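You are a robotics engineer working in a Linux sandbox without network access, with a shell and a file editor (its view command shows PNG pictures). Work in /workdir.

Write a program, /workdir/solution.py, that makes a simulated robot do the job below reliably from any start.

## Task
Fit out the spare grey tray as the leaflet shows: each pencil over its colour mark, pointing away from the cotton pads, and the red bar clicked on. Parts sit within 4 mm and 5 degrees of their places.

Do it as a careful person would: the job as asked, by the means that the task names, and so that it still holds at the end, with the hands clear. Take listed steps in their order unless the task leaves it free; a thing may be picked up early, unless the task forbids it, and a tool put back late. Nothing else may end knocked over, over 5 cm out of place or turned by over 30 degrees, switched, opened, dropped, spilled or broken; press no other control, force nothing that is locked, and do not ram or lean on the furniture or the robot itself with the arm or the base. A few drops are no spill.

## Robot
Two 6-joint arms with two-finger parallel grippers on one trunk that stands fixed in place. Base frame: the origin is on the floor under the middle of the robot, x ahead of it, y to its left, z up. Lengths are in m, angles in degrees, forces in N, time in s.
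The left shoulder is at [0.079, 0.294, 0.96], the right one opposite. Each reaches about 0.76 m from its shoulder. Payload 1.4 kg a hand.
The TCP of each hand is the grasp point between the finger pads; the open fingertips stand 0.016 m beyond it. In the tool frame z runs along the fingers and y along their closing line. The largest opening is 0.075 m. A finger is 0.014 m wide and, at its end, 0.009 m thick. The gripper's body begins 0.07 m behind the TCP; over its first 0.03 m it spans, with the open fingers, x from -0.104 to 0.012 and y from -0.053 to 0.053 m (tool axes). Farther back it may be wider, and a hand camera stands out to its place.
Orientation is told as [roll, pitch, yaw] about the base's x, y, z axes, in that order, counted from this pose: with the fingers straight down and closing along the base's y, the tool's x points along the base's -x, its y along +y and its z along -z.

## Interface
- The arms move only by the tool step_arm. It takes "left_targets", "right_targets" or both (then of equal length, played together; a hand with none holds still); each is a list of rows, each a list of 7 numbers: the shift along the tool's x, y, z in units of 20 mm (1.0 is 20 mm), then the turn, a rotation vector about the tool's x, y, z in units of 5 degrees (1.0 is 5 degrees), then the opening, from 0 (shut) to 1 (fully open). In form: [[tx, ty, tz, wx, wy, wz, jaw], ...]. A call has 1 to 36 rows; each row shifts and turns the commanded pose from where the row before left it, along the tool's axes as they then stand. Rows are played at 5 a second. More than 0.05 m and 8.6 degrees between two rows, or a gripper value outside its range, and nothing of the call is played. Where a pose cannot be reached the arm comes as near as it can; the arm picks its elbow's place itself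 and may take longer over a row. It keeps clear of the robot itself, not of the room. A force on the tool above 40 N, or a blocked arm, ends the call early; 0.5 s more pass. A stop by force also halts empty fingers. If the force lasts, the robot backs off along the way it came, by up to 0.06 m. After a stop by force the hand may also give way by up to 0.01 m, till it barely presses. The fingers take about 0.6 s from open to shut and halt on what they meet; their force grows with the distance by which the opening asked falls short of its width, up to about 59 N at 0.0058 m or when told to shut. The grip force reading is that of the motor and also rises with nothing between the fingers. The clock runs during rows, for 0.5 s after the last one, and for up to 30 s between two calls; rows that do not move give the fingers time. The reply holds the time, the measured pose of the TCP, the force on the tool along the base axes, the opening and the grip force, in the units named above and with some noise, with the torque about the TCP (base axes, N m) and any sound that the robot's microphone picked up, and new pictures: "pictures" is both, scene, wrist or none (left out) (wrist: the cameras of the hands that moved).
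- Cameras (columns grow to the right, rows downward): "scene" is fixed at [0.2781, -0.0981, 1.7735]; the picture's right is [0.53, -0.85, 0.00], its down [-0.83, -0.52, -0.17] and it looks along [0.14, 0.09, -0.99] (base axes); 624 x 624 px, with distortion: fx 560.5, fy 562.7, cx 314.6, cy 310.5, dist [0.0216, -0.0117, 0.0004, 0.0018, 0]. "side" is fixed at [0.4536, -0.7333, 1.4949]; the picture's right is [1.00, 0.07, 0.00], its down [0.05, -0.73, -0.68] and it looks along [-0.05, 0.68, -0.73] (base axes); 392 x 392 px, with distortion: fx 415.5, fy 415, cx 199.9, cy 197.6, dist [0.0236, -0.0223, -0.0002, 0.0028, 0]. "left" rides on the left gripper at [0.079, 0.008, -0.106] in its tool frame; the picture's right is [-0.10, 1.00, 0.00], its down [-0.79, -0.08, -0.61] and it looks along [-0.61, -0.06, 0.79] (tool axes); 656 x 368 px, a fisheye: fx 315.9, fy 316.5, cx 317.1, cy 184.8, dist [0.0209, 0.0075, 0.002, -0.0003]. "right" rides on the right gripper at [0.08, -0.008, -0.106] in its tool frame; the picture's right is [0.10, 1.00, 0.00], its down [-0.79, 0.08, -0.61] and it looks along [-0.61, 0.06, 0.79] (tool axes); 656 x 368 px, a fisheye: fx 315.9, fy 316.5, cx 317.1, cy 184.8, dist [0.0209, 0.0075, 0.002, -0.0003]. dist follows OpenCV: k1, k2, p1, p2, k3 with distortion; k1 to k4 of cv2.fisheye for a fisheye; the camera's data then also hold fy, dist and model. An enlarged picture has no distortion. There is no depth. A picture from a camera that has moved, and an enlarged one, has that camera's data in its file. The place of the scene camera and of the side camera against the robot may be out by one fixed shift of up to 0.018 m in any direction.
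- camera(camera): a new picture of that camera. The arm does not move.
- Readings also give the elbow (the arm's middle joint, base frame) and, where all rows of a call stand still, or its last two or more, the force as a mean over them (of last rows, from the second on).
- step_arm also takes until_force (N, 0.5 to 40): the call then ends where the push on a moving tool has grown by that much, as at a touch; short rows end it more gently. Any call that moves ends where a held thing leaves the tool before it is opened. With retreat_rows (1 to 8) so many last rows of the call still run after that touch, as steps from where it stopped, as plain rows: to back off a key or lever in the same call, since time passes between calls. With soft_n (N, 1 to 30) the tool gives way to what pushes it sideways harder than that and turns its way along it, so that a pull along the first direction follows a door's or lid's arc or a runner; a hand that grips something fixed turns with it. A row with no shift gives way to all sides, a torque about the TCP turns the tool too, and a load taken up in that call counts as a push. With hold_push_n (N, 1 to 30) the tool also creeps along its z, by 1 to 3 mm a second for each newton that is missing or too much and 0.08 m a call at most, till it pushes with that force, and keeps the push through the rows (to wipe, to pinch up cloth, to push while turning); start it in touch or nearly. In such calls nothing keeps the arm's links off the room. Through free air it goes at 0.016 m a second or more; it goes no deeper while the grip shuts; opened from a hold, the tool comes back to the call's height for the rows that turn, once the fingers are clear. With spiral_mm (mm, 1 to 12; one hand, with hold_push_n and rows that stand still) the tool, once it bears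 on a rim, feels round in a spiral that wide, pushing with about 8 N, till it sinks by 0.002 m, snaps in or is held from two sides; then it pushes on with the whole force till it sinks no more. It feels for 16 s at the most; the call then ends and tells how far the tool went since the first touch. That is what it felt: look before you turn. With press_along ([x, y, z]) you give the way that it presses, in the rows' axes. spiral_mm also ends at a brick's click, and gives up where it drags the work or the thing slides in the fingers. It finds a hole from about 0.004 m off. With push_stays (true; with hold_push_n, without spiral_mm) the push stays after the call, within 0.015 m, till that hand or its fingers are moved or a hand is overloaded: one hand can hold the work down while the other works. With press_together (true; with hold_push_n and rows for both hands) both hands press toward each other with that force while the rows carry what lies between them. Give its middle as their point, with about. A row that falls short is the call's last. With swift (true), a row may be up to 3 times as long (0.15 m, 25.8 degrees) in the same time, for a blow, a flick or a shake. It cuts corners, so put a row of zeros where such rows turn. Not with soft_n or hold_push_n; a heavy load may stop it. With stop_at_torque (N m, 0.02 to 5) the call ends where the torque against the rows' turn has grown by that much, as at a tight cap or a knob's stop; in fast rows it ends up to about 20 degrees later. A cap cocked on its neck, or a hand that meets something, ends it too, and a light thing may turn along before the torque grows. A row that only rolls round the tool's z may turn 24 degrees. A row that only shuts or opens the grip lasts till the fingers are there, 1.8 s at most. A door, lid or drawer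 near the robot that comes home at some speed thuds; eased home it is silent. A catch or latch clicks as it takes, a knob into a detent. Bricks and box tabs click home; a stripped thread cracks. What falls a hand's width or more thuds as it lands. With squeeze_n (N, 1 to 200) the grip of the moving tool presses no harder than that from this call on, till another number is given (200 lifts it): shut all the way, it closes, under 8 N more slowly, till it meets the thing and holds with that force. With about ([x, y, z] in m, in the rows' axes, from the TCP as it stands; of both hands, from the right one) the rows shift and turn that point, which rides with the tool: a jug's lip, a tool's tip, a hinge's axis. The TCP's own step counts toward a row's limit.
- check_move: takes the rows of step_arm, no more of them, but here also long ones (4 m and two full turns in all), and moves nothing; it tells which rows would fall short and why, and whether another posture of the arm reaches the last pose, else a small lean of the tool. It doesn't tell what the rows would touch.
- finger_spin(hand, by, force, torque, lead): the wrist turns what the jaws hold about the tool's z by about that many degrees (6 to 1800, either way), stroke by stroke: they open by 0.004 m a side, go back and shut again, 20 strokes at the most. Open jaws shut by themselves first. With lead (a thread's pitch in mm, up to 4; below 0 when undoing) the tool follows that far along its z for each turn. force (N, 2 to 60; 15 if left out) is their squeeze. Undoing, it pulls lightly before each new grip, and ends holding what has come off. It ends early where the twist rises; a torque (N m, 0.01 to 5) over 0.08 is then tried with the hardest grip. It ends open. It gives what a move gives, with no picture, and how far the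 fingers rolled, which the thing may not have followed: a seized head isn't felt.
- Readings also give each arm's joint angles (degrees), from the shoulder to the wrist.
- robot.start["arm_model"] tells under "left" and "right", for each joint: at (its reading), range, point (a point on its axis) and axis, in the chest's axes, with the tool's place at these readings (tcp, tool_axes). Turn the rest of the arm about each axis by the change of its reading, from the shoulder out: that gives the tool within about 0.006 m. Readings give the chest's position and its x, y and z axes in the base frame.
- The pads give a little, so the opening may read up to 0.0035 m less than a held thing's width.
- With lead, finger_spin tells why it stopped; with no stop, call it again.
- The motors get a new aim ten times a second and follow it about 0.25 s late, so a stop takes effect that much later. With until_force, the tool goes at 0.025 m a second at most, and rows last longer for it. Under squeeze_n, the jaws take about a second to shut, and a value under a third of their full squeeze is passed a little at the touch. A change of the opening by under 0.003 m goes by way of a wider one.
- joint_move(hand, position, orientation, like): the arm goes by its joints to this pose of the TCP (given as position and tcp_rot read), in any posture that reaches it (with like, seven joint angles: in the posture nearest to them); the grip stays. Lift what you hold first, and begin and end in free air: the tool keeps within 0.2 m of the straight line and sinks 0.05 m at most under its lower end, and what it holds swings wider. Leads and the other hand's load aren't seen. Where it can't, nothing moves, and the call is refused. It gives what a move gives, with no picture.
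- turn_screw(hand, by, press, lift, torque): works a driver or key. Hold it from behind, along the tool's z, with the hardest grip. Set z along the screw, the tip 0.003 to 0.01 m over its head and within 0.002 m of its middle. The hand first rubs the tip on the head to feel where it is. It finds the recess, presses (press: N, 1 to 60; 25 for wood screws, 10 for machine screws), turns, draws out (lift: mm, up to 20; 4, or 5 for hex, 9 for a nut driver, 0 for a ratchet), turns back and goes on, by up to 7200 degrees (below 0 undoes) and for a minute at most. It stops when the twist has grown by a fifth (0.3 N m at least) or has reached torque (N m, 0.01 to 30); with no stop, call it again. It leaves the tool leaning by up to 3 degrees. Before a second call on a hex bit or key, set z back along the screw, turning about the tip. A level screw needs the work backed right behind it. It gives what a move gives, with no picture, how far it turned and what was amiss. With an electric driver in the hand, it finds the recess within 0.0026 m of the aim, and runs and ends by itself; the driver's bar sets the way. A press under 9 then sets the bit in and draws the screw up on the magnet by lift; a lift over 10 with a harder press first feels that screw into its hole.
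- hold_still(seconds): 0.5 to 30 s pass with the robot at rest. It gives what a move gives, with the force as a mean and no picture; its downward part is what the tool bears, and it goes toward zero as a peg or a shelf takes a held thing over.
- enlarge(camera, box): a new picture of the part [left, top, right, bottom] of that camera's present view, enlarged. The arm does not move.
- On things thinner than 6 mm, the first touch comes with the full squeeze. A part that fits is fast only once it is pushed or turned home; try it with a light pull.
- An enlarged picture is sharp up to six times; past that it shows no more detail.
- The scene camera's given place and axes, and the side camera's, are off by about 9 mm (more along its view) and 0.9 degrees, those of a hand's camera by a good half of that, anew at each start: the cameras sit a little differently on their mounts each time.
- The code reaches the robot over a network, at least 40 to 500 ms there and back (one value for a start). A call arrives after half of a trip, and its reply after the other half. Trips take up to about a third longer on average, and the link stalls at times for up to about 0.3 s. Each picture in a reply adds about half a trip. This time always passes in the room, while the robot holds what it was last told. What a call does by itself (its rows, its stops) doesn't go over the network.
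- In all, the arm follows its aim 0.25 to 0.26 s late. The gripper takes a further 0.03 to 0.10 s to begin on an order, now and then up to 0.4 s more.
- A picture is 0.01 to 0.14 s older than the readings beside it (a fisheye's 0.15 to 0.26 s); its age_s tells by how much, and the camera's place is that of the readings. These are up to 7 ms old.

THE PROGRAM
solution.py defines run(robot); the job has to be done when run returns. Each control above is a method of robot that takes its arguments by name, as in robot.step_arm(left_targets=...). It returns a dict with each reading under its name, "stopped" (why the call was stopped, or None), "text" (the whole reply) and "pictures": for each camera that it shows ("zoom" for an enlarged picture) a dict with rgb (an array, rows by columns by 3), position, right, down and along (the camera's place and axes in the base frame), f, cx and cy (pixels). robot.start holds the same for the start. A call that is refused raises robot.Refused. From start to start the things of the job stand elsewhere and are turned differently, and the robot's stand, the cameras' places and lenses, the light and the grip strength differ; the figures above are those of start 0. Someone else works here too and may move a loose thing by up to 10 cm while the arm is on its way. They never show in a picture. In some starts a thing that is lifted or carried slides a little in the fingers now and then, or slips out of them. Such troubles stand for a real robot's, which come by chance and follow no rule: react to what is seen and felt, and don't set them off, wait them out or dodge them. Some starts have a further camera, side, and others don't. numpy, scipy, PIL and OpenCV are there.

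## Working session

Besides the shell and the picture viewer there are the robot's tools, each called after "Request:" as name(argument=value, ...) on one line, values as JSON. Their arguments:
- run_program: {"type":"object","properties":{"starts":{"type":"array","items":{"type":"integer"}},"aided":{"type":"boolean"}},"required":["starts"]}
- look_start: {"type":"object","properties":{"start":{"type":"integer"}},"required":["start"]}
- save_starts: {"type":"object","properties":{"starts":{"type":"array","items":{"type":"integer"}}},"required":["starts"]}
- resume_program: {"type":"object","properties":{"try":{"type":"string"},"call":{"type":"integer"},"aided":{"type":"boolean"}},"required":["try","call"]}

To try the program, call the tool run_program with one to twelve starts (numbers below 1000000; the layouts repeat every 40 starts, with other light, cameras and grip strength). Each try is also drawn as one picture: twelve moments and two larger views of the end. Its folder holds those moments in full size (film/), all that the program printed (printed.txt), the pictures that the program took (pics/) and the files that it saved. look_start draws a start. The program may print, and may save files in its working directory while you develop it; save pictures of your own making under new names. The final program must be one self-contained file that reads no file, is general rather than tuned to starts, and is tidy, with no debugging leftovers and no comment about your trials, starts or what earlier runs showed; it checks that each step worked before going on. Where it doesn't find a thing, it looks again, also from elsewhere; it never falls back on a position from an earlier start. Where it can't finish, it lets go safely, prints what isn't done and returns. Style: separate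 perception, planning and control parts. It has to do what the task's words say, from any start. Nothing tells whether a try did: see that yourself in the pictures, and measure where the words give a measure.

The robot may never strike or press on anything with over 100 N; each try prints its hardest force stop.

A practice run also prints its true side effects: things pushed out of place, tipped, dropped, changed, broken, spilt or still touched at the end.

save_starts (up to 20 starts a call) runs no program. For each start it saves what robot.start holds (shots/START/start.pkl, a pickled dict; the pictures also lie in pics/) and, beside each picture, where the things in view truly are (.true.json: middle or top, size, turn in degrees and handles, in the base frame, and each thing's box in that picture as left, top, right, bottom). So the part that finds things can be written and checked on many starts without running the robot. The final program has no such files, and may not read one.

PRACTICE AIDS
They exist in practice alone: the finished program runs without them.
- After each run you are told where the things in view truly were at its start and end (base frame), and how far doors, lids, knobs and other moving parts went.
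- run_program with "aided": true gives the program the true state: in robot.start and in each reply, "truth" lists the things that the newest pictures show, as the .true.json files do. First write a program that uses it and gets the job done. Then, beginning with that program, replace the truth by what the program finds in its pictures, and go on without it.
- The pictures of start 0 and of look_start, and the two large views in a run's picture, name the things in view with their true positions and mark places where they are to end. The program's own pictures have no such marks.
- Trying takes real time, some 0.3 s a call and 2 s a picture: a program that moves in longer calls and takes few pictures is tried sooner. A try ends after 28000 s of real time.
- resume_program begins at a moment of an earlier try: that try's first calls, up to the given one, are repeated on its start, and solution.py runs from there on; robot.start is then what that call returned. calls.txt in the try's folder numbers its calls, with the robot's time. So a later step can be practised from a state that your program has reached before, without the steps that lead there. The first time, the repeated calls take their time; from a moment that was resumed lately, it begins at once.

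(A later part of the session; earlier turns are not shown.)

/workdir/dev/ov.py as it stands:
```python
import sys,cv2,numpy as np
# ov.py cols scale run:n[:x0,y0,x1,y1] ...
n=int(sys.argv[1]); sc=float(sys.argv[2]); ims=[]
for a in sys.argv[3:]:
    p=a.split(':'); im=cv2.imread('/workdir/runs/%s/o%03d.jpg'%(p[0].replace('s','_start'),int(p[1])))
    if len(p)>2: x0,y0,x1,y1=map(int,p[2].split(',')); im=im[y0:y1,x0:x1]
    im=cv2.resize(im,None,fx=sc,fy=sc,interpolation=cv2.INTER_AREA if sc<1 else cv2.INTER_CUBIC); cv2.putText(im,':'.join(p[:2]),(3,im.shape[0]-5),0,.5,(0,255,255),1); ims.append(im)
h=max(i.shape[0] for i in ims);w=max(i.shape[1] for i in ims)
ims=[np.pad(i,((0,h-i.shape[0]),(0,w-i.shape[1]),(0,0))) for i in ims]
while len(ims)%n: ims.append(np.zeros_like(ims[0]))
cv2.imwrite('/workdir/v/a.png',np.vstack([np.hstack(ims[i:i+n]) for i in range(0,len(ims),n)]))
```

View /workdir/v/a.png

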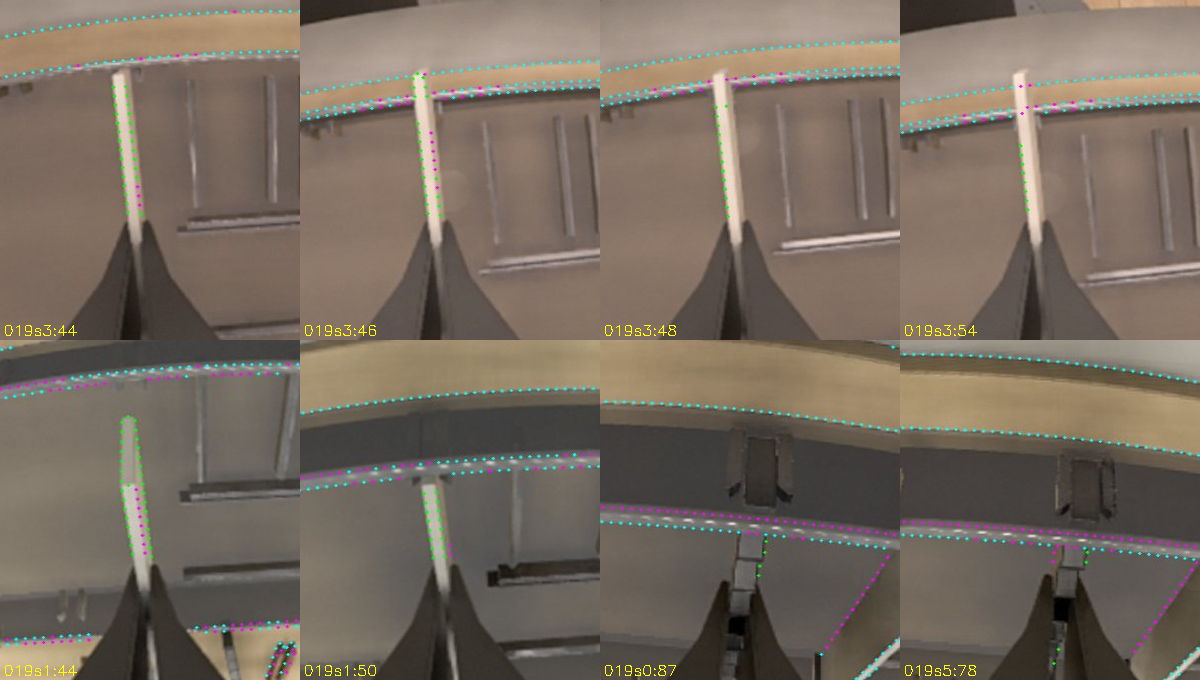

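```bash
cd /workdir && sed -n '/===== second/,/PRINT/p' runs/019_start5/out.txt | cut -c1-130 | head -14; echo; grep 'located red' runs/019_start6/out.txt | head -1;  sed -n '/===== red bar/,$p' runs/019_start6/out.txt | grep -v ' look \|TEXT' | cut -c1-130 | head -34; echo;  sed -n '/===== pink/,/PRINT/p' runs/019_start2/out.txt | cut -c1-130 | head -20
```

```text
[126 347] ===== second pencil rest r485
[126 347]   plan 14.7 l tip(31.0 -3.4 0.0) z(-5.9 -8.1 0.0) w17.6 open 34 roll 0
[131 372]  look l 0.72 310  (-1.1 1.3 -1.9) open 75.3
[131 372]   track second pencil rest sh 0.93 n 26 g 0.74 d (1.0 -3.3 2.5 0.0 -1.1 -2.7)   TRUE-est (1.7 -2.3 -1.0)
[131 372]   plan 15.6 l tip(31.0 2.8 -0.0) z(-5.9 -8.1 0.0) w17.6 open 34 roll 0
[132 381]    jaw 33.6 -> 34.9 0.1
[134 384]    creep (-0.9 1.1 -1.6 0.1 0.1 0.1) F (-1.1 1.1 2.0)
[135 385]    creep (1.2 0.5 3.1 0.1 -0.1 0.1) F (-4.7 0.0 2.0)
[136 386]    creep (1.6 -0.2 0.3 -0.1 -0.2 -0.0) F (-3.3 0.9 0.9)
[137 389]    jaw 0.0 -> 0.1 7.3
[137 389] PRINT second pencil rest: the fingers have not shut on it
[141 396] ===== second pencil rest r532
[141 396]   plan 15.6 l tip(31.0 2.8 -0.0) z(-5.9 -8.1 0.0) w17.6 open 34 roll 0
[143 403]  look l 0.75 316  (-0.6 -1.2 -1.5) open 74.8

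[10 11]   located red bar (-95.7 -306.8 7.5 2.2 -2.7 80.5) False
[320 692] ===== red bar r872
[320 692]   plan 1.1 r tip(-15.5 0.0 1.4) z(0.0 0.0 -10.0) w8.0 open 26 roll 12
[322 700]   track red bar sh 0.94 n 45 g 0.51 d (0.1 0.4 -0.0 0.1 0.1 -0.6)   TRUE-est (0.1 -1.4 0.6)
[322 700]   plan 1.2 r tip(-15.5 0.0 1.4) z(0.0 0.0 -10.0) w8.0 open 26 roll 12
[323 706]    jaw 25.7 -> 25.5 0.0
[325 709]    creep (-0.9 0.3 -1.1 -0.0 -0.1 0.2) F (0.3 -0.2 0.1)
[326 711]    jaw 0.0 -> 13.1 21.5
[326 711] PRINT red bar: the fingers have not shut on it
[326 711]   free_hands
[327 712]    jaw 18.1 -> 18.2 0.0
[328 713]    creep (-0.1 -0.9 -0.8 -0.2 -0.4 -0.4) F (0.7 0.4 -0.8)
[330 716] ===== red bar r897
[330 716]   plan 1.2 r tip(-15.5 0.0 1.4) z(0.0 0.0 -10.0) w8.0 open 26 roll 12
[332 720]   track red bar sh 0.93 n 38 g 0.43 d (0.1 4.0 0.1 0.0 0.0 -0.5)   TRUE-est (1.0 -1.2 0.5)
[332 720]   plan 1.5 r tip(-15.5 0.0 1.4) z(0.0 0.0 -10.0) w8.0 open 26 roll 12
[333 726]    jaw 25.7 -> 25.4 0.1
[335 729]    creep (-1.5 -0.1 -0.2 0.1 0.2 -0.2) F (-0.1 -0.3 0.5)
[336 731]    jaw 0.0 -> 7.0 38.8
[337 732]    creep (0.8 -0.4 0.1 -0.1 -0.4 -0.0) F (0.3 0.1 -2.0)
[340 740]   in_hand red bar sh 0.89 n 66 g 0.73 d (-0.0 -0.2 -0.3 -0.0 0.1 -0.1)   TRUE-est (1.7 -1.2 -2.3)
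[340 740]   lower (0.0 0.0 2.0 0.0 0.0 0.0)
[342 744]    creep (-0.7 -0.6 3.6 -0.2 0.2 -0.1) F (-0.1 1.2 5.0)
[343 744]    creep (-0.3 -0.5 2.8 -0.1 -0.0 -0.0) F (-0.5 -0.1 3.3)
[345 748]    press 18 (-0.4 -0.1 -0.1 -0.0 0.1 0.1) (-4.1 -53.7 37.8 -0.1 0.0 -0.5) ''
[347 751]    press 28 (-0.2 0.3 -0.1 0.1 0.0 0.1) (-4.3 -53.4 37.6 -0.1 0.0 -0.4) ''
[348 752]    jaw 15.0 -> 14.9 0.2
[349 754]    creep (1.5 0.9 -1.2 0.1 -0.2 0.0) F (0.1 -0.3 -0.9)
[352 757]   in_place red bar sh 0.96 n 107 g 0.77 d (5.0 0.8 -0.0 0.0 0.3 0.3)   TRUE-est (-3.6 -1.7 3.9)
[354 762]   in_place red bar sh 0.88 n 69 g 0.66 d (-0.4 3.4 0.1 0.4 -0.4 2.2)   TRUE-est (1.8 -4.3 3.8)
[354 762] PRINT red bar: it does not sit in its place
[354 762]   free_hands
[354 762] ===== red bar r953
[354 762]   plan 0.2 r tip(-15.5 0.0 1.4) z(0.0 0.0 -10.0) w8.0 open 24 roll 0
[356 770]   track red bar sh 0.97 n 116 g 0.78 d (2.5 -2.6 0.4 0.0 -0.8 -1.9)   TRUE-est (-0.8 -1.8 3.4)

[177 486] ===== pink pencil r715
[177 486]   plan 3.1 l tip(-31.0 0.0 -3.8) z(0.0 0.0 -10.0) w7.1 open 23 roll 0
[182 508]  look l 0.83 654  (-1.5 -0.2 -1.5) open 75.1
[182 508]   track pink pencil sh 1.00 n 74 g 0.65 d (-0.0 0.0 -0.0 0.0 -0.0 0.0)   TRUE-est (-0.3 -0.0 1.1)
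[182 508]   plan 3.1 l tip(-31.0 0.0 -3.8) z(0.0 0.0 -10.0) w7.1 open 23 roll 0
[183 514]    jaw 23.1 -> 22.7 0.1
[185 516]    creep (0.8 -1.4 0.7 -0.1 -0.2 -0.7) F (0.0 -0.5 -0.1)
[186 519]    jaw 0.0 -> 6.0 28.5
[187 520]    creep (0.6 -0.6 0.3 0.0 0.0 -0.0) F (0.8 1.6 -1.8)
[190 526]  look l 0.80 317  (0.4 -2.6 2.3) open 6.0
[190 526]   in_hand pink pencil sh 1.00 n 41 g 0.54 d (0.3 0.1 0.1 0.0 0.1 0.0)   TRUE-est (-1.8 3.5 -2.6)
[190 526]   lower (0.0 0.0 15.0 14.0 -0.0 0.0)
[192 528]    creep (-2.7 1.8 -0.2 0.3 0.2 0.2) F (-1.9 4.5 0.4)
[193 529]    creep (-0.5 -1.5 -0.4 -0.4 -0.2 -0.3) F (-0.1 0.2 -0.2)
[194 531]    creep (-1.7 3.5 -3.3 0.5 0.2 -0.1) F (0.4 0.9 0.6)
[195 532]    jaw 11.1 -> 11.3 0.1
[196 534]    creep (-3.7 -1.7 1.8 -0.1 -0.1 -0.3) F (0.1 -1.4 -0.6)
[199 537]  look l 0.80 351  (-0.4 1.6 -2.1) open 75.1
[199 537]   in_place pink pencil sh 1.00 n 74 g 0.58 d (-5.5 -0.2 0.0 -0.0 -0.2 -0.1)   TRUE-est (-0.8 0.4 0.3)
[201 543]  look l 0.82 560  (-0.0 -0.1 0.0) open 75.1
```

```bash
cd /workdir && grep ' tray ' runs/019_start6/out.txt | cut -c1-60 | tr '\n' ' '; echo; grep ' tray ' runs/019_start0/out.txt | cut -c1-60 | tr '\n' ' '; echo; grep -h 'in_hand.*pencil sh' runs/019_start[06]/out.txt | sed 's/.*in_hand//; s/ sh.*TRUE-est//' | tr '\n' ' '; python dev/ov.py 2 0.7 019s2:190 019s2:199 019s6:340 019s5:131
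```

```text
[318 686]   tray (-2.4 1.3 -0.7) [320 692]   tray (-2.5 1.9 -0.7) 
[283 638]   tray (-0.7 1.5 -0.1) [381 841] PRINT The tray is fitted out. 
 pink pencil (1.1 0.2 -0.8)  purple pencil (-0.0 0.6 0.5)  blue pencil (0.5 2.4 1.0)  turquoise pencil (1.1 2.5 0.0)  green pencil (0.2 -0.8 1.3)  yellow pencil (0.2 0.4 2.8)  orange pencil (0.5 0.7 2.2)  red pencil (1.0 -0.6 3.1)  red pencil (2.8 -0.9 3.5)  pink pencil (0.5 -0.6 0.2)  purple pencil (0.4 -0.1 -0.0)  blue pencil (0.6 1.6 -0.7)  turquoise pencil (-0.2 -0.1 0.2)  green pencil (-0.0 -0.8 1.0)  yellow pencil (0.7 -1.5 1.9)  orange pencil (2.8 -1.2 1.0)  red pencil (3.2 -0.6 0.3) 
```

View /workdir/v/a.png

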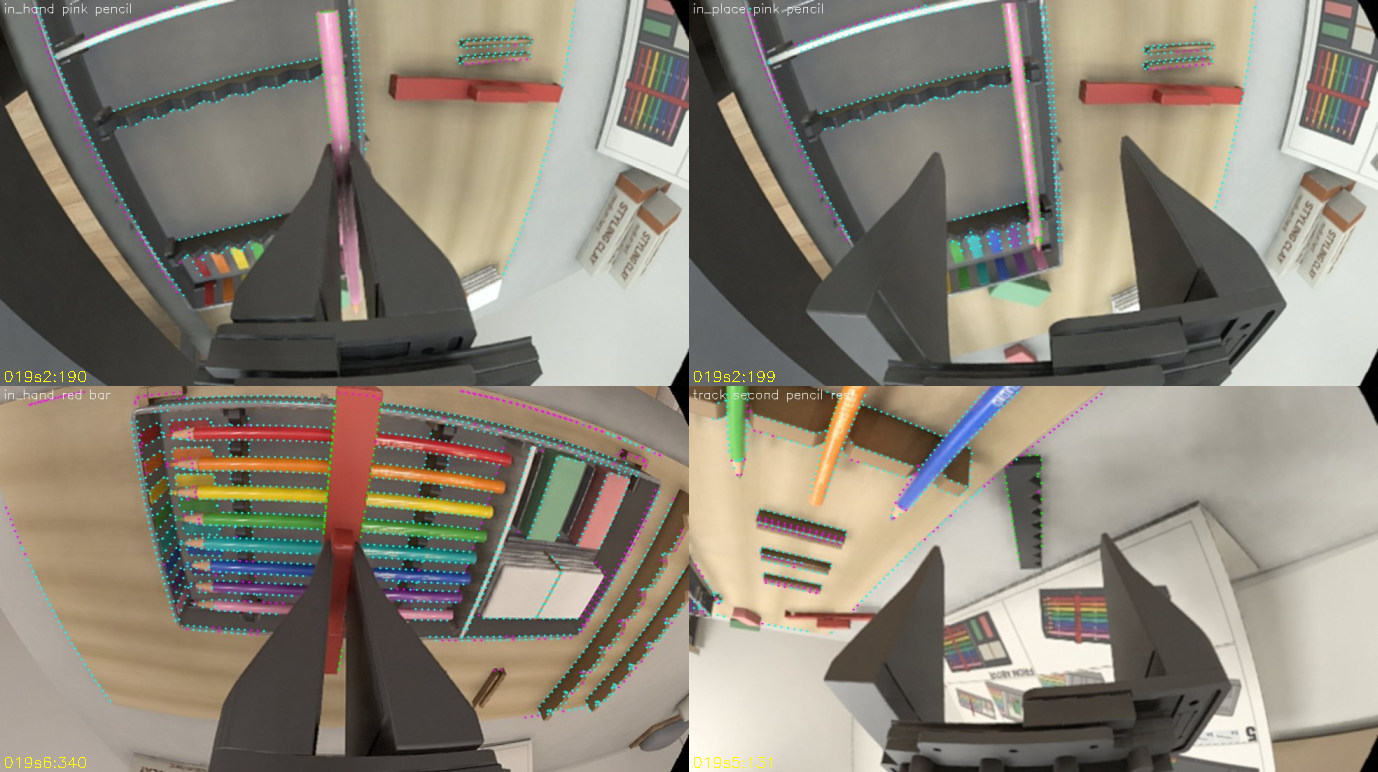

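```bash
cd /workdir && wc -l src/*.py dev/*.py && cat src/00_head.py src/10_geometry.py src/20_model.py src/21_parts.py
```

```text
    12 src/00_head.py
   176 src/10_geometry.py
   166 src/20_model.py
   121 src/21_parts.py
    70 src/30_view.py
   164 src/31_fit.py
    77 src/32_locate.py
   213 src/33_find.py
   120 src/34_lookout.py
   210 src/40_kinematics.py
   335 src/45_plan.py
   186 src/50_arm.py
   343 src/60_job.py
    46 dev/ba.py
    43 dev/base0.py
     6 dev/build.py
    99 dev/dbg.py
    68 dev/lib.py
    70 dev/model0.py
    11 dev/ov.py
    14 dev/plib.py
    24 dev/rlib.py
    23 dev/t1.py
    14 dev/t10.py
     8 dev/t11.py
    10 dev/t12.py
     2 dev/t13.py
    34 dev/t14.py
    37 dev/t15.py
    33 dev/t16.py
    15 dev/t17.py
    12 dev/t18.py
    13 dev/t19.py
    34 dev/t2.py
    10 dev/t20.py
    28 dev/t21.py
    16 dev/t22.py
    16 dev/t23.py
    18 dev/t24.py
     9 dev/t25.py
    12 dev/t26.py
    10 dev/t27.py
     6 dev/t28.py
     7 dev/t29.py
    11 dev/t3.py
    25 dev/t30.py
    12 dev/t31.py
    19 dev/t32.py
    42 dev/t33.py
    12 dev/t34.py
    32 dev/t4.py
    19 dev/t5.py
    13 dev/t6.py
    24 dev/t7.py
    40 dev/t8.py
    11 dev/t9.py
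     7 dev/tl.py
    19 dev/x1.py
    25 dev/x2.py
    28 dev/x3.py
    31 dev/x4.py
    19 dev/x5.py
    20 dev/x6.py
    15 dev/x7.py
    20 dev/x8.py
    28 dev/xb.py
    22 dev/xc.py
  3435 total
import copy
import functools
import itertools
import math
from collections import namedtuple

import cv2
import numpy as np
from scipy import ndimage
from scipy.optimize import linprog
from scipy.spatial import ConvexHull
from scipy.spatial.transform import Rotation
# ======================================================================
# Geometry: rigid poses (4 x 4, millimetres) and convex solids
# ======================================================================

X_AXIS, Y_AXIS, Z_AXIS = np.eye(3)


def unit(v):
    v = np.asarray(v, float)
    return v / (np.linalg.norm(v, axis=-1, keepdims=True) + 1e-12)


def pose(rotation=None, position=(0, 0, 0)):
    result = np.eye(4)
    if rotation is not None:
        result[:3, :3] = rotation
    result[:3, 3] = position
    return result


def shift(x=0.0, y=0.0, z=0.0):
    return pose(None, (x, y, z))


def rotation_of(vector):
    return cv2.Rodrigues(np.array(vector, float))[0]


def vector_of(rotation):
    return Rotation.from_matrix(rotation[:3, :3]).as_rotvec()


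def turn(axis, degrees):
    return pose(rotation_of(np.asarray(axis) * math.radians(degrees)))


def pivot(point, axis, degrees):
    return shift(*point) @ turn(axis, degrees) @ shift(*-np.asarray(point))


def inverse(t):
    return pose(t[:3, :3].T, -t[:3, :3].T @ t[:3, 3])


def carry(t, points):
    return np.asarray(points, float) @ t[:3, :3].T + t[:3, 3]


def nudge(step):
    """The pose of a small motion: a shift (mm), then a rotation vector (degrees)."""
    return pose(rotation_of(np.radians(step[3:])), step[:3])


def step_of(t):
    return np.r_[t[:3, 3], np.degrees(vector_of(t))]


def adjoint(t):
    """Turns small motions in the frame that `t` places into small motions in the outer frame."""
    rotation = t[:3, :3]
    lever = np.cross(t[:3, 3], rotation.T).T * math.radians(1)
    return np.block([[rotation, lever], [np.zeros((3, 3)), rotation]])


def gap(a, b):
    """Distance (mm) and angle (degrees) between two poses."""
    step = step_of(inverse(a) @ b)
    return np.linalg.norm(step[:3]), np.linalg.norm(step[3:])


def blend(a, b, share):
    rotation = a[:3, :3] @ rotation_of(vector_of(a[:3, :3].T @ b[:3, :3]) * share)
    return pose(rotation, a[:3, 3] + (b[:3, 3] - a[:3, 3]) * share)


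def between(a, b, distance, angle):
    """Poses from after `a` up to `b`, in even steps no longer than a distance and an angle."""
    count = int(max(np.divide(gap(a, b), (distance, angle)))) + 1
    return [blend(a, b, (k + 1) / count) for k in range(count)]


def heading(direction):
    return math.degrees(math.atan2(direction[1], direction[0]))


def wrap(degrees, period=360.0):
    return (degrees + period / 2) % period - period / 2


def levelled(t):
    """A pose like `t` whose x is level and whose roll about it is a whole quarter turn."""
    line = shift(*t[:3, 3]) @ turn(Z_AXIS, heading(t[:3, 0]))
    return min((line @ turn(X_AXIS, roll) for roll in (0, 90, -90, 180)), key=lambda p: gap(p, t)[1])


class Solid:
    """A convex body of one material. With `sharp` off, its edges are not used in fits."""

    def __init__(self, corners, material, sharp=True):
        corners = np.asarray(corners, float)
        hull = ConvexHull(corners)
        _, first, face = np.unique(np.round(hull.equations, 4) + 0.0, axis=0,
                                   return_index=True, return_inverse=True)
        face = face.ravel()
        edges = {}
        for i, (simplex, beside) in enumerate(zip(hull.simplices, hull.neighbors)):
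            for k in range(3):
                if sharp and face[i] != face[beside[k]]:
                    edges[tuple(sorted(np.delete(simplex, k)))] = face[i], face[beside[k]]
        self.material = material
        self.corners = corners[hull.vertices]
        self.planes = hull.equations[first]
        self.middles = np.array([corners[hull.simplices[face == k]].mean((0, 1)) for k in range(len(first))])
        self.edges = corners[np.array(list(edges), int).reshape(-1, 2)]
        self.sides = np.array(list(edges.values()), int).reshape(-1, 2)

    def at(self, t):
        other = copy.copy(self)
        other.corners, other.middles, other.edges = (carry(t, p) for p in (self.corners, self.middles, self.edges))
        other.planes = self.planes @ inverse(t)
        return other


def box(x, y, z, material, sharp=True):
    return Solid(list(itertools.product(x, y, z)), material, sharp)


def prism(outline, axis, span, material, sharp=True):
    """An outline, given in the two other coordinates, drawn out along an axis."""
    return Solid([np.insert(np.array(p, float), axis, s) for p in outline for s in span],
                 material, sharp)


def placed(solids, t):
    return [s.at(t) for s in solids]


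def wire(solids, spacing):
    """Points along the edges of solids."""
    points = [np.linspace(a, b, int(np.linalg.norm(b - a) / spacing) + 2) for s in solids for a, b in s.edges]
    return np.unique(np.vstack(points).round(3), axis=0)


def cast(solids, origin, directions):
    """For each ray: the index of the first solid hit (-1: none), its range and its normal."""
    count = len(directions)
    index, ranges, normals = np.full(count, -1), np.full(count, np.inf), np.zeros((count, 3))
    origin = np.asarray(origin, float)
    for i, solid in enumerate(solids):
        middle = (solid.corners.min(0) + solid.corners.max(0)) / 2
        radius2 = ((solid.corners - middle) ** 2).sum(1).max()
        offset = middle - origin
        near = np.flatnonzero(offset @ offset - (directions @ offset) ** 2 <= radius2)
        if not len(near):
            continue
        rate = solid.planes[:, :3] @ directions[near].T
        rate[np.abs(rate) < 1e-9] = 1e-9
        reach = -(solid.planes[:, :3] @ origin + solid.planes[:, 3])[:, None] / rate
        entries = np.where(rate < 0, reach, -np.inf)
        entry, leave = entries.max(0), np.where(rate > 0, reach, np.inf).min(0)
        hit = (entry < leave) & (entry > 0) & (entry < ranges[near])
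        rays = near[hit]
        index[rays], ranges[rays] = i, entry[hit]
        normals[rays] = solid.planes[entries[:, hit].argmax(0), :3]
    return index, ranges, normals


def clearance(solids, points):
    """How far each point lies outside the nearest solid (a lower bound; negative inside)."""
    result = np.full(len(points), np.inf)
    low, high = points.min(0) - 40, points.max(0) + 40
    for solid in solids:
        if (solid.corners.min(0) < high).all() and (solid.corners.max(0) > low).all():
            result = np.minimum(result, (solid.planes[:, :3] @ points.T
                                         + solid.planes[:, 3:]).max(0))
    return result
# ======================================================================
# Models: the board, the tray, the parts and the hand
#
# The board's frame has its origin on the board under the tray's middle, x across the tray
# (from the red mark to the pink one), y along it (from the marks to the pads) and z up.
# A part's frame has its origin in the part's middle, x along it and z up as it is to sit.
# ======================================================================

UNKNOWN = "unknown"
COLOURS = ("red", "orange", "yellow", "green", "turquoise", "blue", "purple", "pink")
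TONES = {name: np.log(np.array(rgb) + 8.0) for name, rgb in {
    "wood": (165, 140, 95), "table": (163, 157, 136), "backdrop": (150, 140, 115),
    "floor": (101, 91, 74), "wall": (100, 93, 79), "rim": (127, 122, 109), "rail": (130, 100, 65),
    "red": (188, 54, 49), "orange": (230, 114, 38), "yellow": (235, 197, 40),
    "green": (78, 161, 59), "turquoise": (49, 163, 145), "blue": (54, 79, 157),
    "purple": (124, 66, 128), "pink": (240, 145, 160), "cedar": (228, 165, 110),
    "divider": (212, 202, 172), "rest": (54, 51, 44), "bar": (172, 60, 47),
    "pads": (220, 210, 181), "pink eraser": (220, 129, 112), "green eraser": (120, 165, 111),
    "band": (205, 155, 80), "finger": (65, 61, 52)}.items()}
SIDE_SHADE = 0.5
CREASED = ("rail", "wall", "divider", "pink eraser", "green eraser")

BOARD_HEIGHT = 748.0
BOARD_X, BOARD_Y, TABLE_Z = (-85, 255), (-305, 375), -8.0
WORK_X, WORK_Y = (-115, 340), (-410, 480)
FLOOR_Z, RIM_Z = 4.1, 30.0
TRAY_HALF = (67.0, 151.0)
PITCH = 15.5
DIVIDER_Y, REST_Y, BAR_Y, PENCIL_Y = 38.5, (-5.0, -105.0), -55.0, -58.0
RACK_X, RACK_Y, RACK_Z = -48.0 + 38.0 * np.arange(8), 275.0, 18.8
DIVIDER_STAND = (175.0, 120.0)
PENCIL_RADIUS = 3.55
FINGERTIP, FULL_OPENING = 16.0, 75.0


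def rod(axis, span, centre, radii, material, sides=12, sharp=True):
    angles = np.arange(sides) * 2 * np.pi / sides
    return Solid([np.insert(np.array(centre) + r * np.array([math.cos(a), math.sin(a)]), axis, s)
                  for a in angles for s, r in zip(span, radii)], material, sharp)


def notched(span, notches, depth, heights, width, material):
    """A rail along x with V notches in its top."""
    low, high = heights
    solids = [box(span, width, (low, high - depth), material)]
    for a, b in zip([None] + list(notches), list(notches) + [None]):
        left = [(span[0], high - depth), (span[0], high)] if a is None else [(a, high - depth), (a + depth, high)]
        right = [(span[1], high - depth), (span[1], high)] if b is None else [(b, high - depth), (b - depth, high)]
        solids.append(prism(left + right, 1, width, material))
    return solids


def mark_x(colour):
    return (COLOURS.index(colour) - 3.5) * PITCH


def board_solids():
    solids = [box(BOARD_X, BOARD_Y, (TABLE_Z, 0), "wood"),
              box((-105, 345), (-400, 600), (-40, TABLE_Z), "table", False)]
    for s in (-1, 1):
        for t in (-1, 1):
            solids.append(box((s * 71, s * 77), (t * 135, t * 161), (0, 7), "rail"))
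            solids.append(box((s * 51, s * 77), (t * 155, t * 161), (0, 7), "rail"))
        for y, half in ((-10, 3.4), (55, 3.4), (DIVIDER_STAND[1], 1.9)):
            solids.append(box((145, 205), (y + s * half, y + s * (half + 4)), (0, 5.5), "rail"))
    for y in (RACK_Y - 45, RACK_Y + 45):
        solids += notched((-65, 235), RACK_X, 7, (0, 20.8), (y - 4, y + 4), "rail")
    return solids


def tray_solids():
    wx, wy = TRAY_HALF
    solids = [box((-wx, wx), (-wy, wy), (0, FLOOR_Z), "floor", False)]
    for colour in COLOURS:
        x = (mark_x(colour) - 4, mark_x(colour) + 4)
        solids.append(box(x, (-146, -122), (FLOOR_Z, FLOOR_Z + 0.1), colour))
        solids.append(box(x, (-wy, -wy + 0.3), (5, 27), colour))
    for s in (-1, 1):
        solids.append(box((s * wx, s * (wx + 2.1)), (-149, 149), (0, 28.5), "wall"))
        solids.append(box((-65, 65), (s * wy, s * (wy + 2)), (0, 28.5), "wall"))
        solids.append(rod(1, (-149, 149), (s * 68.65, 28.9), (1.3, 1.3), "rim"))
        solids.append(rod(0, (-65, 65), (s * 152.6, 28.9), (1.3, 1.3), "rim"))
        for t in (-1, 1):
            solids.append(box((s * 65, s * 70.3), (t * 149, t * 154.3), (0, 30.3), UNKNOWN, False))
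            solids.append(box((s * 69, s * 73), (BAR_Y + t * 7.7, BAR_Y + t * 10.7), (16, 30), UNKNOWN, False))
        for y, half, top in ((DIVIDER_Y, 5, 28), (REST_Y[0], 6.4, 20), (REST_Y[1], 6.4, 20)):
            solids.append(box((s * 62, s * wx), (y - half, y + half), (0, top), UNKNOWN, False))
    ribs = [((x - 1.5, x + 1.5), (52, 142)) for x in (-2.5, 1.9, 53.1)]
    ribs += [((-60, -10), (y - 1.5, y + 1.5)) for y in (61, 91.7, 105.3, 135.7)]
    return solids + [box(x, y, (0, 10), UNKNOWN, False) for x, y in ribs]


def surroundings():
    """What the hand must keep clear of besides: the table top and the leaning leaflet."""
    return [box((-400, 700), (-700, 900), (-60, TABLE_Z), "table", False),
            prism([(345, TABLE_Z), (520, 327), (600, 327), (600, TABLE_Z)], 1, (-450, 420), UNKNOWN, False)]


def chest_solids():
    """The plate that carries the arms, in the base frame."""
    return [box((-200, 160), (-430, 430), (900, 919), UNKNOWN, False)]


def block(size, material):
    return [box(*((-s / 2, s / 2) for s in size), material)]


def pads_solids():
    return block((95.2, 43.2, 24.4), "pads") + block((2.5, 44, 25), "band")


def pencil_solids(colour):
    r = PENCIL_RADIUS
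    return [rod(0, (-87.5, 69), (0, 0), (r, r), colour, 16),
            rod(0, (69, 81), (0, 0), (r, 1.6), "cedar", 8),
            rod(0, (81, 87.3), (0, 0), (1.6, 0.3), colour, 8)]


def rest_solids():
    return notched((-66.3, 66.3), [mark_x(c) for c in COLOURS], 6.9, (-8.8, 8.8), (-3, 3), "rest")


def bar_solids():
    solids = [box((-73.5, 73.5), (-7, 7), (-3.1, -0.6), "bar"),
              box((-24, 24), (-4, 4), (-0.6, 11.4), "bar"),
              box((-58.7, 58.7), (-5, 5), (-9.3, -3.1), "bar")]
    return solids + [prism([(s * 73.5, -3.1), (s * 70.6, -3.1), (s * 70.6, -9.5), (s * 72.5, -11.4),
                            (s * 73.5, -11.4)], 1, (-7, 7), "bar") for s in (-1, 1)]


def finger_solids(opening, material="finger"):
    """The two fingers in the tool's frame."""
    sections = [(FINGERTIP, 6.5, -6.5, 0.1, 2.95, 2.95), (-11.1, 6.4, -28.5, 0.78, 7.9, 4.0),
                (-50.0, 7.0, -65.7, 4.2, 24.0, 10.0)]
    return [Solid([(x, side * (opening / 2 + y), z) for z, front, back, inner, outer, rear in pair
                   for x, y in ((front, inner), (back, inner), (front, outer), (back, rear))], material)
            for side in (-1, 1) for pair in (sections[:2], sections[1:])]


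def hand_solids(opening):
    """The room that a hand takes up, in the tool's frame: its fingers, and all the rest."""
    sections = [(FINGERTIP, -7, 9.0), (-11, -28.5, 9.5), (-50, -66, 24)]
    fingers = [Solid([(x, side * (opening / 2 + y), z) for z, back, thickness in pair
                      for x in (back, 7) for y in (0, thickness)], UNKNOWN)
               for side in (-1, 1) for pair in (sections[:2], sections[1:])]
    body = [box((-75, 10), (-opening / 2 - 24, opening / 2 + 24), (-70, -50), UNKNOWN),
            box((-104, 12), (-53, 53), (-100, -70), UNKNOWN), box((-85, 0), (-40, 40), (-250, -100), UNKNOWN),
            box((0, 70), (-14, 14), (-130, -104), UNKNOWN), box((64, 96), (-24, 24), (-126, -92), UNKNOWN)]
    return fingers, body


@functools.lru_cache(maxsize=None)
def hand_points(opening):
    """Points on the fingers and on the rest of a hand, for an opening in whole millimetres."""
    fingers, body = hand_solids(opening)
    return np.vstack([wire(fingers[::2], 3.5), wire(fingers[1::2], 10)]), wire(body, 18)


def hand_mask(opening):
    """What of the hand may hide things from its camera, with a margin."""
    solids = [box((-104, 16), (-opening / 2 - 30, opening / 2 + 30), (-75, -49), UNKNOWN, False),
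              box((-104, 16), (-56, 56), (-130, -62), UNKNOWN, False)]
    for finger in finger_solids(opening):
        grown = finger.corners[:, None] + 0.8 * np.array(list(itertools.product((-1, 1), repeat=3)))
        solids.append(Solid(grown.reshape(-1, 3), UNKNOWN, False))
    return solids
class Part:
    """A thing to fit: its shape, its place in the tray, and where it is believed to be.

    `rolls` are the turns about its long axis in which it can lie, `twins` the turns that leave it
    looking the same, and `bite` how far below its top the fingertips take it. It is `seated` while
    it sits in the rack, its holder or the tray. It has no `pose` while it is held or lost.
    """

    TOLERANCE = np.array([3.3, 4.0])

    def __init__(self, name, kind, material, solids, goal, rolls, twins, bite):
        self.name, self.kind, self.material, self.solids = name, kind, material, solids
        self.goal, self.rolls, self.twins, self.bite = goal, rolls, twins, bite
        self.points = wire(solids, 4.0)
        self.half = np.abs(self.points).max(0)
        self.pose, self.seated, self.fitted = None, False, False

    def lies(self):
        """The ways in which it can lie along a given line."""
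        ends = (0, 180) if self.kind == "pencil" else (0,)
        return [turn(Z_AXIS, end) @ turn(X_AXIS, roll) for end in ends for roll in self.rolls]

    def upright(self, t):
        """The same pose, named so that the part's z points as far up as it can."""
        if self.kind == "pencil":
            return t @ turn(X_AXIS, math.degrees(math.atan2(-t[2, 1], t[2, 2])))
        return max((t @ twin for twin in self.twins), key=lambda p: round(p[2, 2], 3))

    def sits(self, t, leniency=1.0):
        """Tells whether a pose is near enough to the part's place."""
        return t is not None and any(np.all(gap(self.goal, self.upright(t) @ twin) < leniency * self.TOLERANCE)
                                     for twin in self.twins)


def parts_in_order():
    """The parts in the order of the leaflet's steps."""
    reversible = [np.eye(4), turn(Z_AXIS, 180)]
    even = reversible + [turn(X_AXIS, 180), turn(Y_AXIS, 180)]
    any_roll = (0, 90, -90, 180)
    parts = [Part("divider", "wall", "divider", block((132.6, 3, 26), "divider"),
                  shift(0, DIVIDER_Y, FLOOR_Z + 13), (0, 90), even, 12.0)]
    parts += [Part(name + " pencil rest", "wall", "rest", rest_solids(), shift(0, y, FLOOR_Z + 8.8),
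                   any_roll, reversible, 12.5) for name, y in zip(("first", "second"), REST_Y)]
    parts += [Part(colour + " pencil", "pencil", colour, pencil_solids(colour),
                   shift(mark_x(colour), PENCIL_Y, 19.7) @ turn(Z_AXIS, -90), (0,), [np.eye(4)], 7.3)
              for colour in reversed(COLOURS)]
    parts.append(Part("cotton pads", "block", "pads", pads_solids(),
                      shift(27.5, 97, FLOOR_Z + 12.5) @ turn(Z_AXIS, 90), (0, 90), even, 14.0))
    parts += [Part(name, "block", name, block((55.6, 23.6, 14.8), name), shift(-35, y, FLOOR_Z + 7.5),
                   (0, 90), even, 7.5) for name, y in (("green eraser", 76.5), ("pink eraser", 120.5))]
    parts.append(Part("red bar", "bar", "bar", bar_solids(), shift(0, BAR_Y, 33.1), any_roll, reversible, 10.0))
    return parts


class World:
    """The board with all that is known to lie on it or beside it."""

    def __init__(self):
        self.board, self.tray, self.tray_pose = board_solids(), tray_solids(), np.eye(4)
        self.parts = parts_in_order()

    def move_tray(self, motion):
        """The tray has some play on the board; what it holds goes along."""
        self.tray, self.tray_pose = placed(self.tray, motion), motion @ self.tray_pose
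        for part in self.parts:
            part.goal = motion @ part.goal
            if part.fitted:
                part.pose = motion @ part.pose

    def shapes(self, wanted):
        """The solids of the wanted ones among the parts that lie at a known place."""
        return [s for p in self.parts if p.pose is not None and wanted(p) for s in placed(p.solids, p.pose)]

    def solids(self, without=None):
        return self.board + self.tray + self.shapes(lambda part: part is not without)

    def obstacles(self, without=None):
        return self.solids(without) + surroundings()

    def resting(self, part, level):
        """The pose in which a part, let down from a level pose, comes to lie on what is under it."""
        along, across = level[:3, 0], np.cross(Z_AXIS, level[:3, 0])
        width = np.abs(across @ level[:3, :3]) @ part.half
        u, v = (a.ravel() for a in np.meshgrid(np.linspace(-1, 1, 61) * (part.half[0] - 0.7),
                                               np.array([-1, 0, 1]) * max(width - 1.2, 0.3)))
        offsets = u[:, None] * along + v[:, None] * across
        over = turn(along, 180)
        belly = height_at(placed(part.solids, over @ pose(level[:3, :3])), carry(over, offsets))
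        solids, points = self.solids(part), level[:3, 3] + offsets
        leeway = (-0.7, 0.7) if part.kind == "pencil" else (-2, -1, 0, 1, 2)
        ground = np.min([height_at(solids, points + side * across) for side in leeway], 0)
        needed = (np.maximum(ground, TABLE_Z) + belly).clip(-100)
        answer = linprog([1, 1, 1, 0.3 * width, 0.3 * width], -np.column_stack([np.ones_like(u), u, -u, v, -v]),
                         -needed, bounds=[(None, None)] + [(0, 0.5)] * 4).x
        pitch, roll = np.arctan([answer[1] - answer[2], answer[3] - answer[4]])
        rotation = rotation_of(along * roll * (width > 10) - across * pitch)
        return pose(rotation @ level[:3, :3], [*level[:2, 3], answer[0]])

    def lying(self, part, level):
        """Where a part lies near a level pose, and how unsure that is (in the part's frame)."""
        guess = self.resting(part, level)
        covariance = lying_spread(guess, 4, 0.9, 1.3, 3)
        for x, y in ((5, 0), (-5, 0), (0, 4), (0, -4)):
            other = self.resting(part, shift(*(x * level[:3, 0] + y * np.cross(Z_AXIS, level[:3, 0]))) @ level)
            other[:2, 3] = guess[:2, 3]
            step = step_of(inverse(guess) @ other)
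            covariance += np.outer(step, step) / 4
        return guess, covariance


def lying_spread(t, level, height, tilt, yaw):
    """The covariance, in its own frame, of a part that lies at pose `t`."""
    axes = np.kron(np.eye(2), t[:3, :3].T)
    return axes @ np.diag(np.array([level, level, height, tilt, tilt, yaw]) ** 2) @ axes.T


def height_at(solids, points):
    """The height of the topmost solid over each point; minus infinity where there is none."""
    eye = np.r_[points[:, :2].mean(0), 1e6]
    rays = unit(points * [1, 1, 0] - eye)
    return eye[2] + cast(solids, eye, rays)[1] * rays[:, 2]
```

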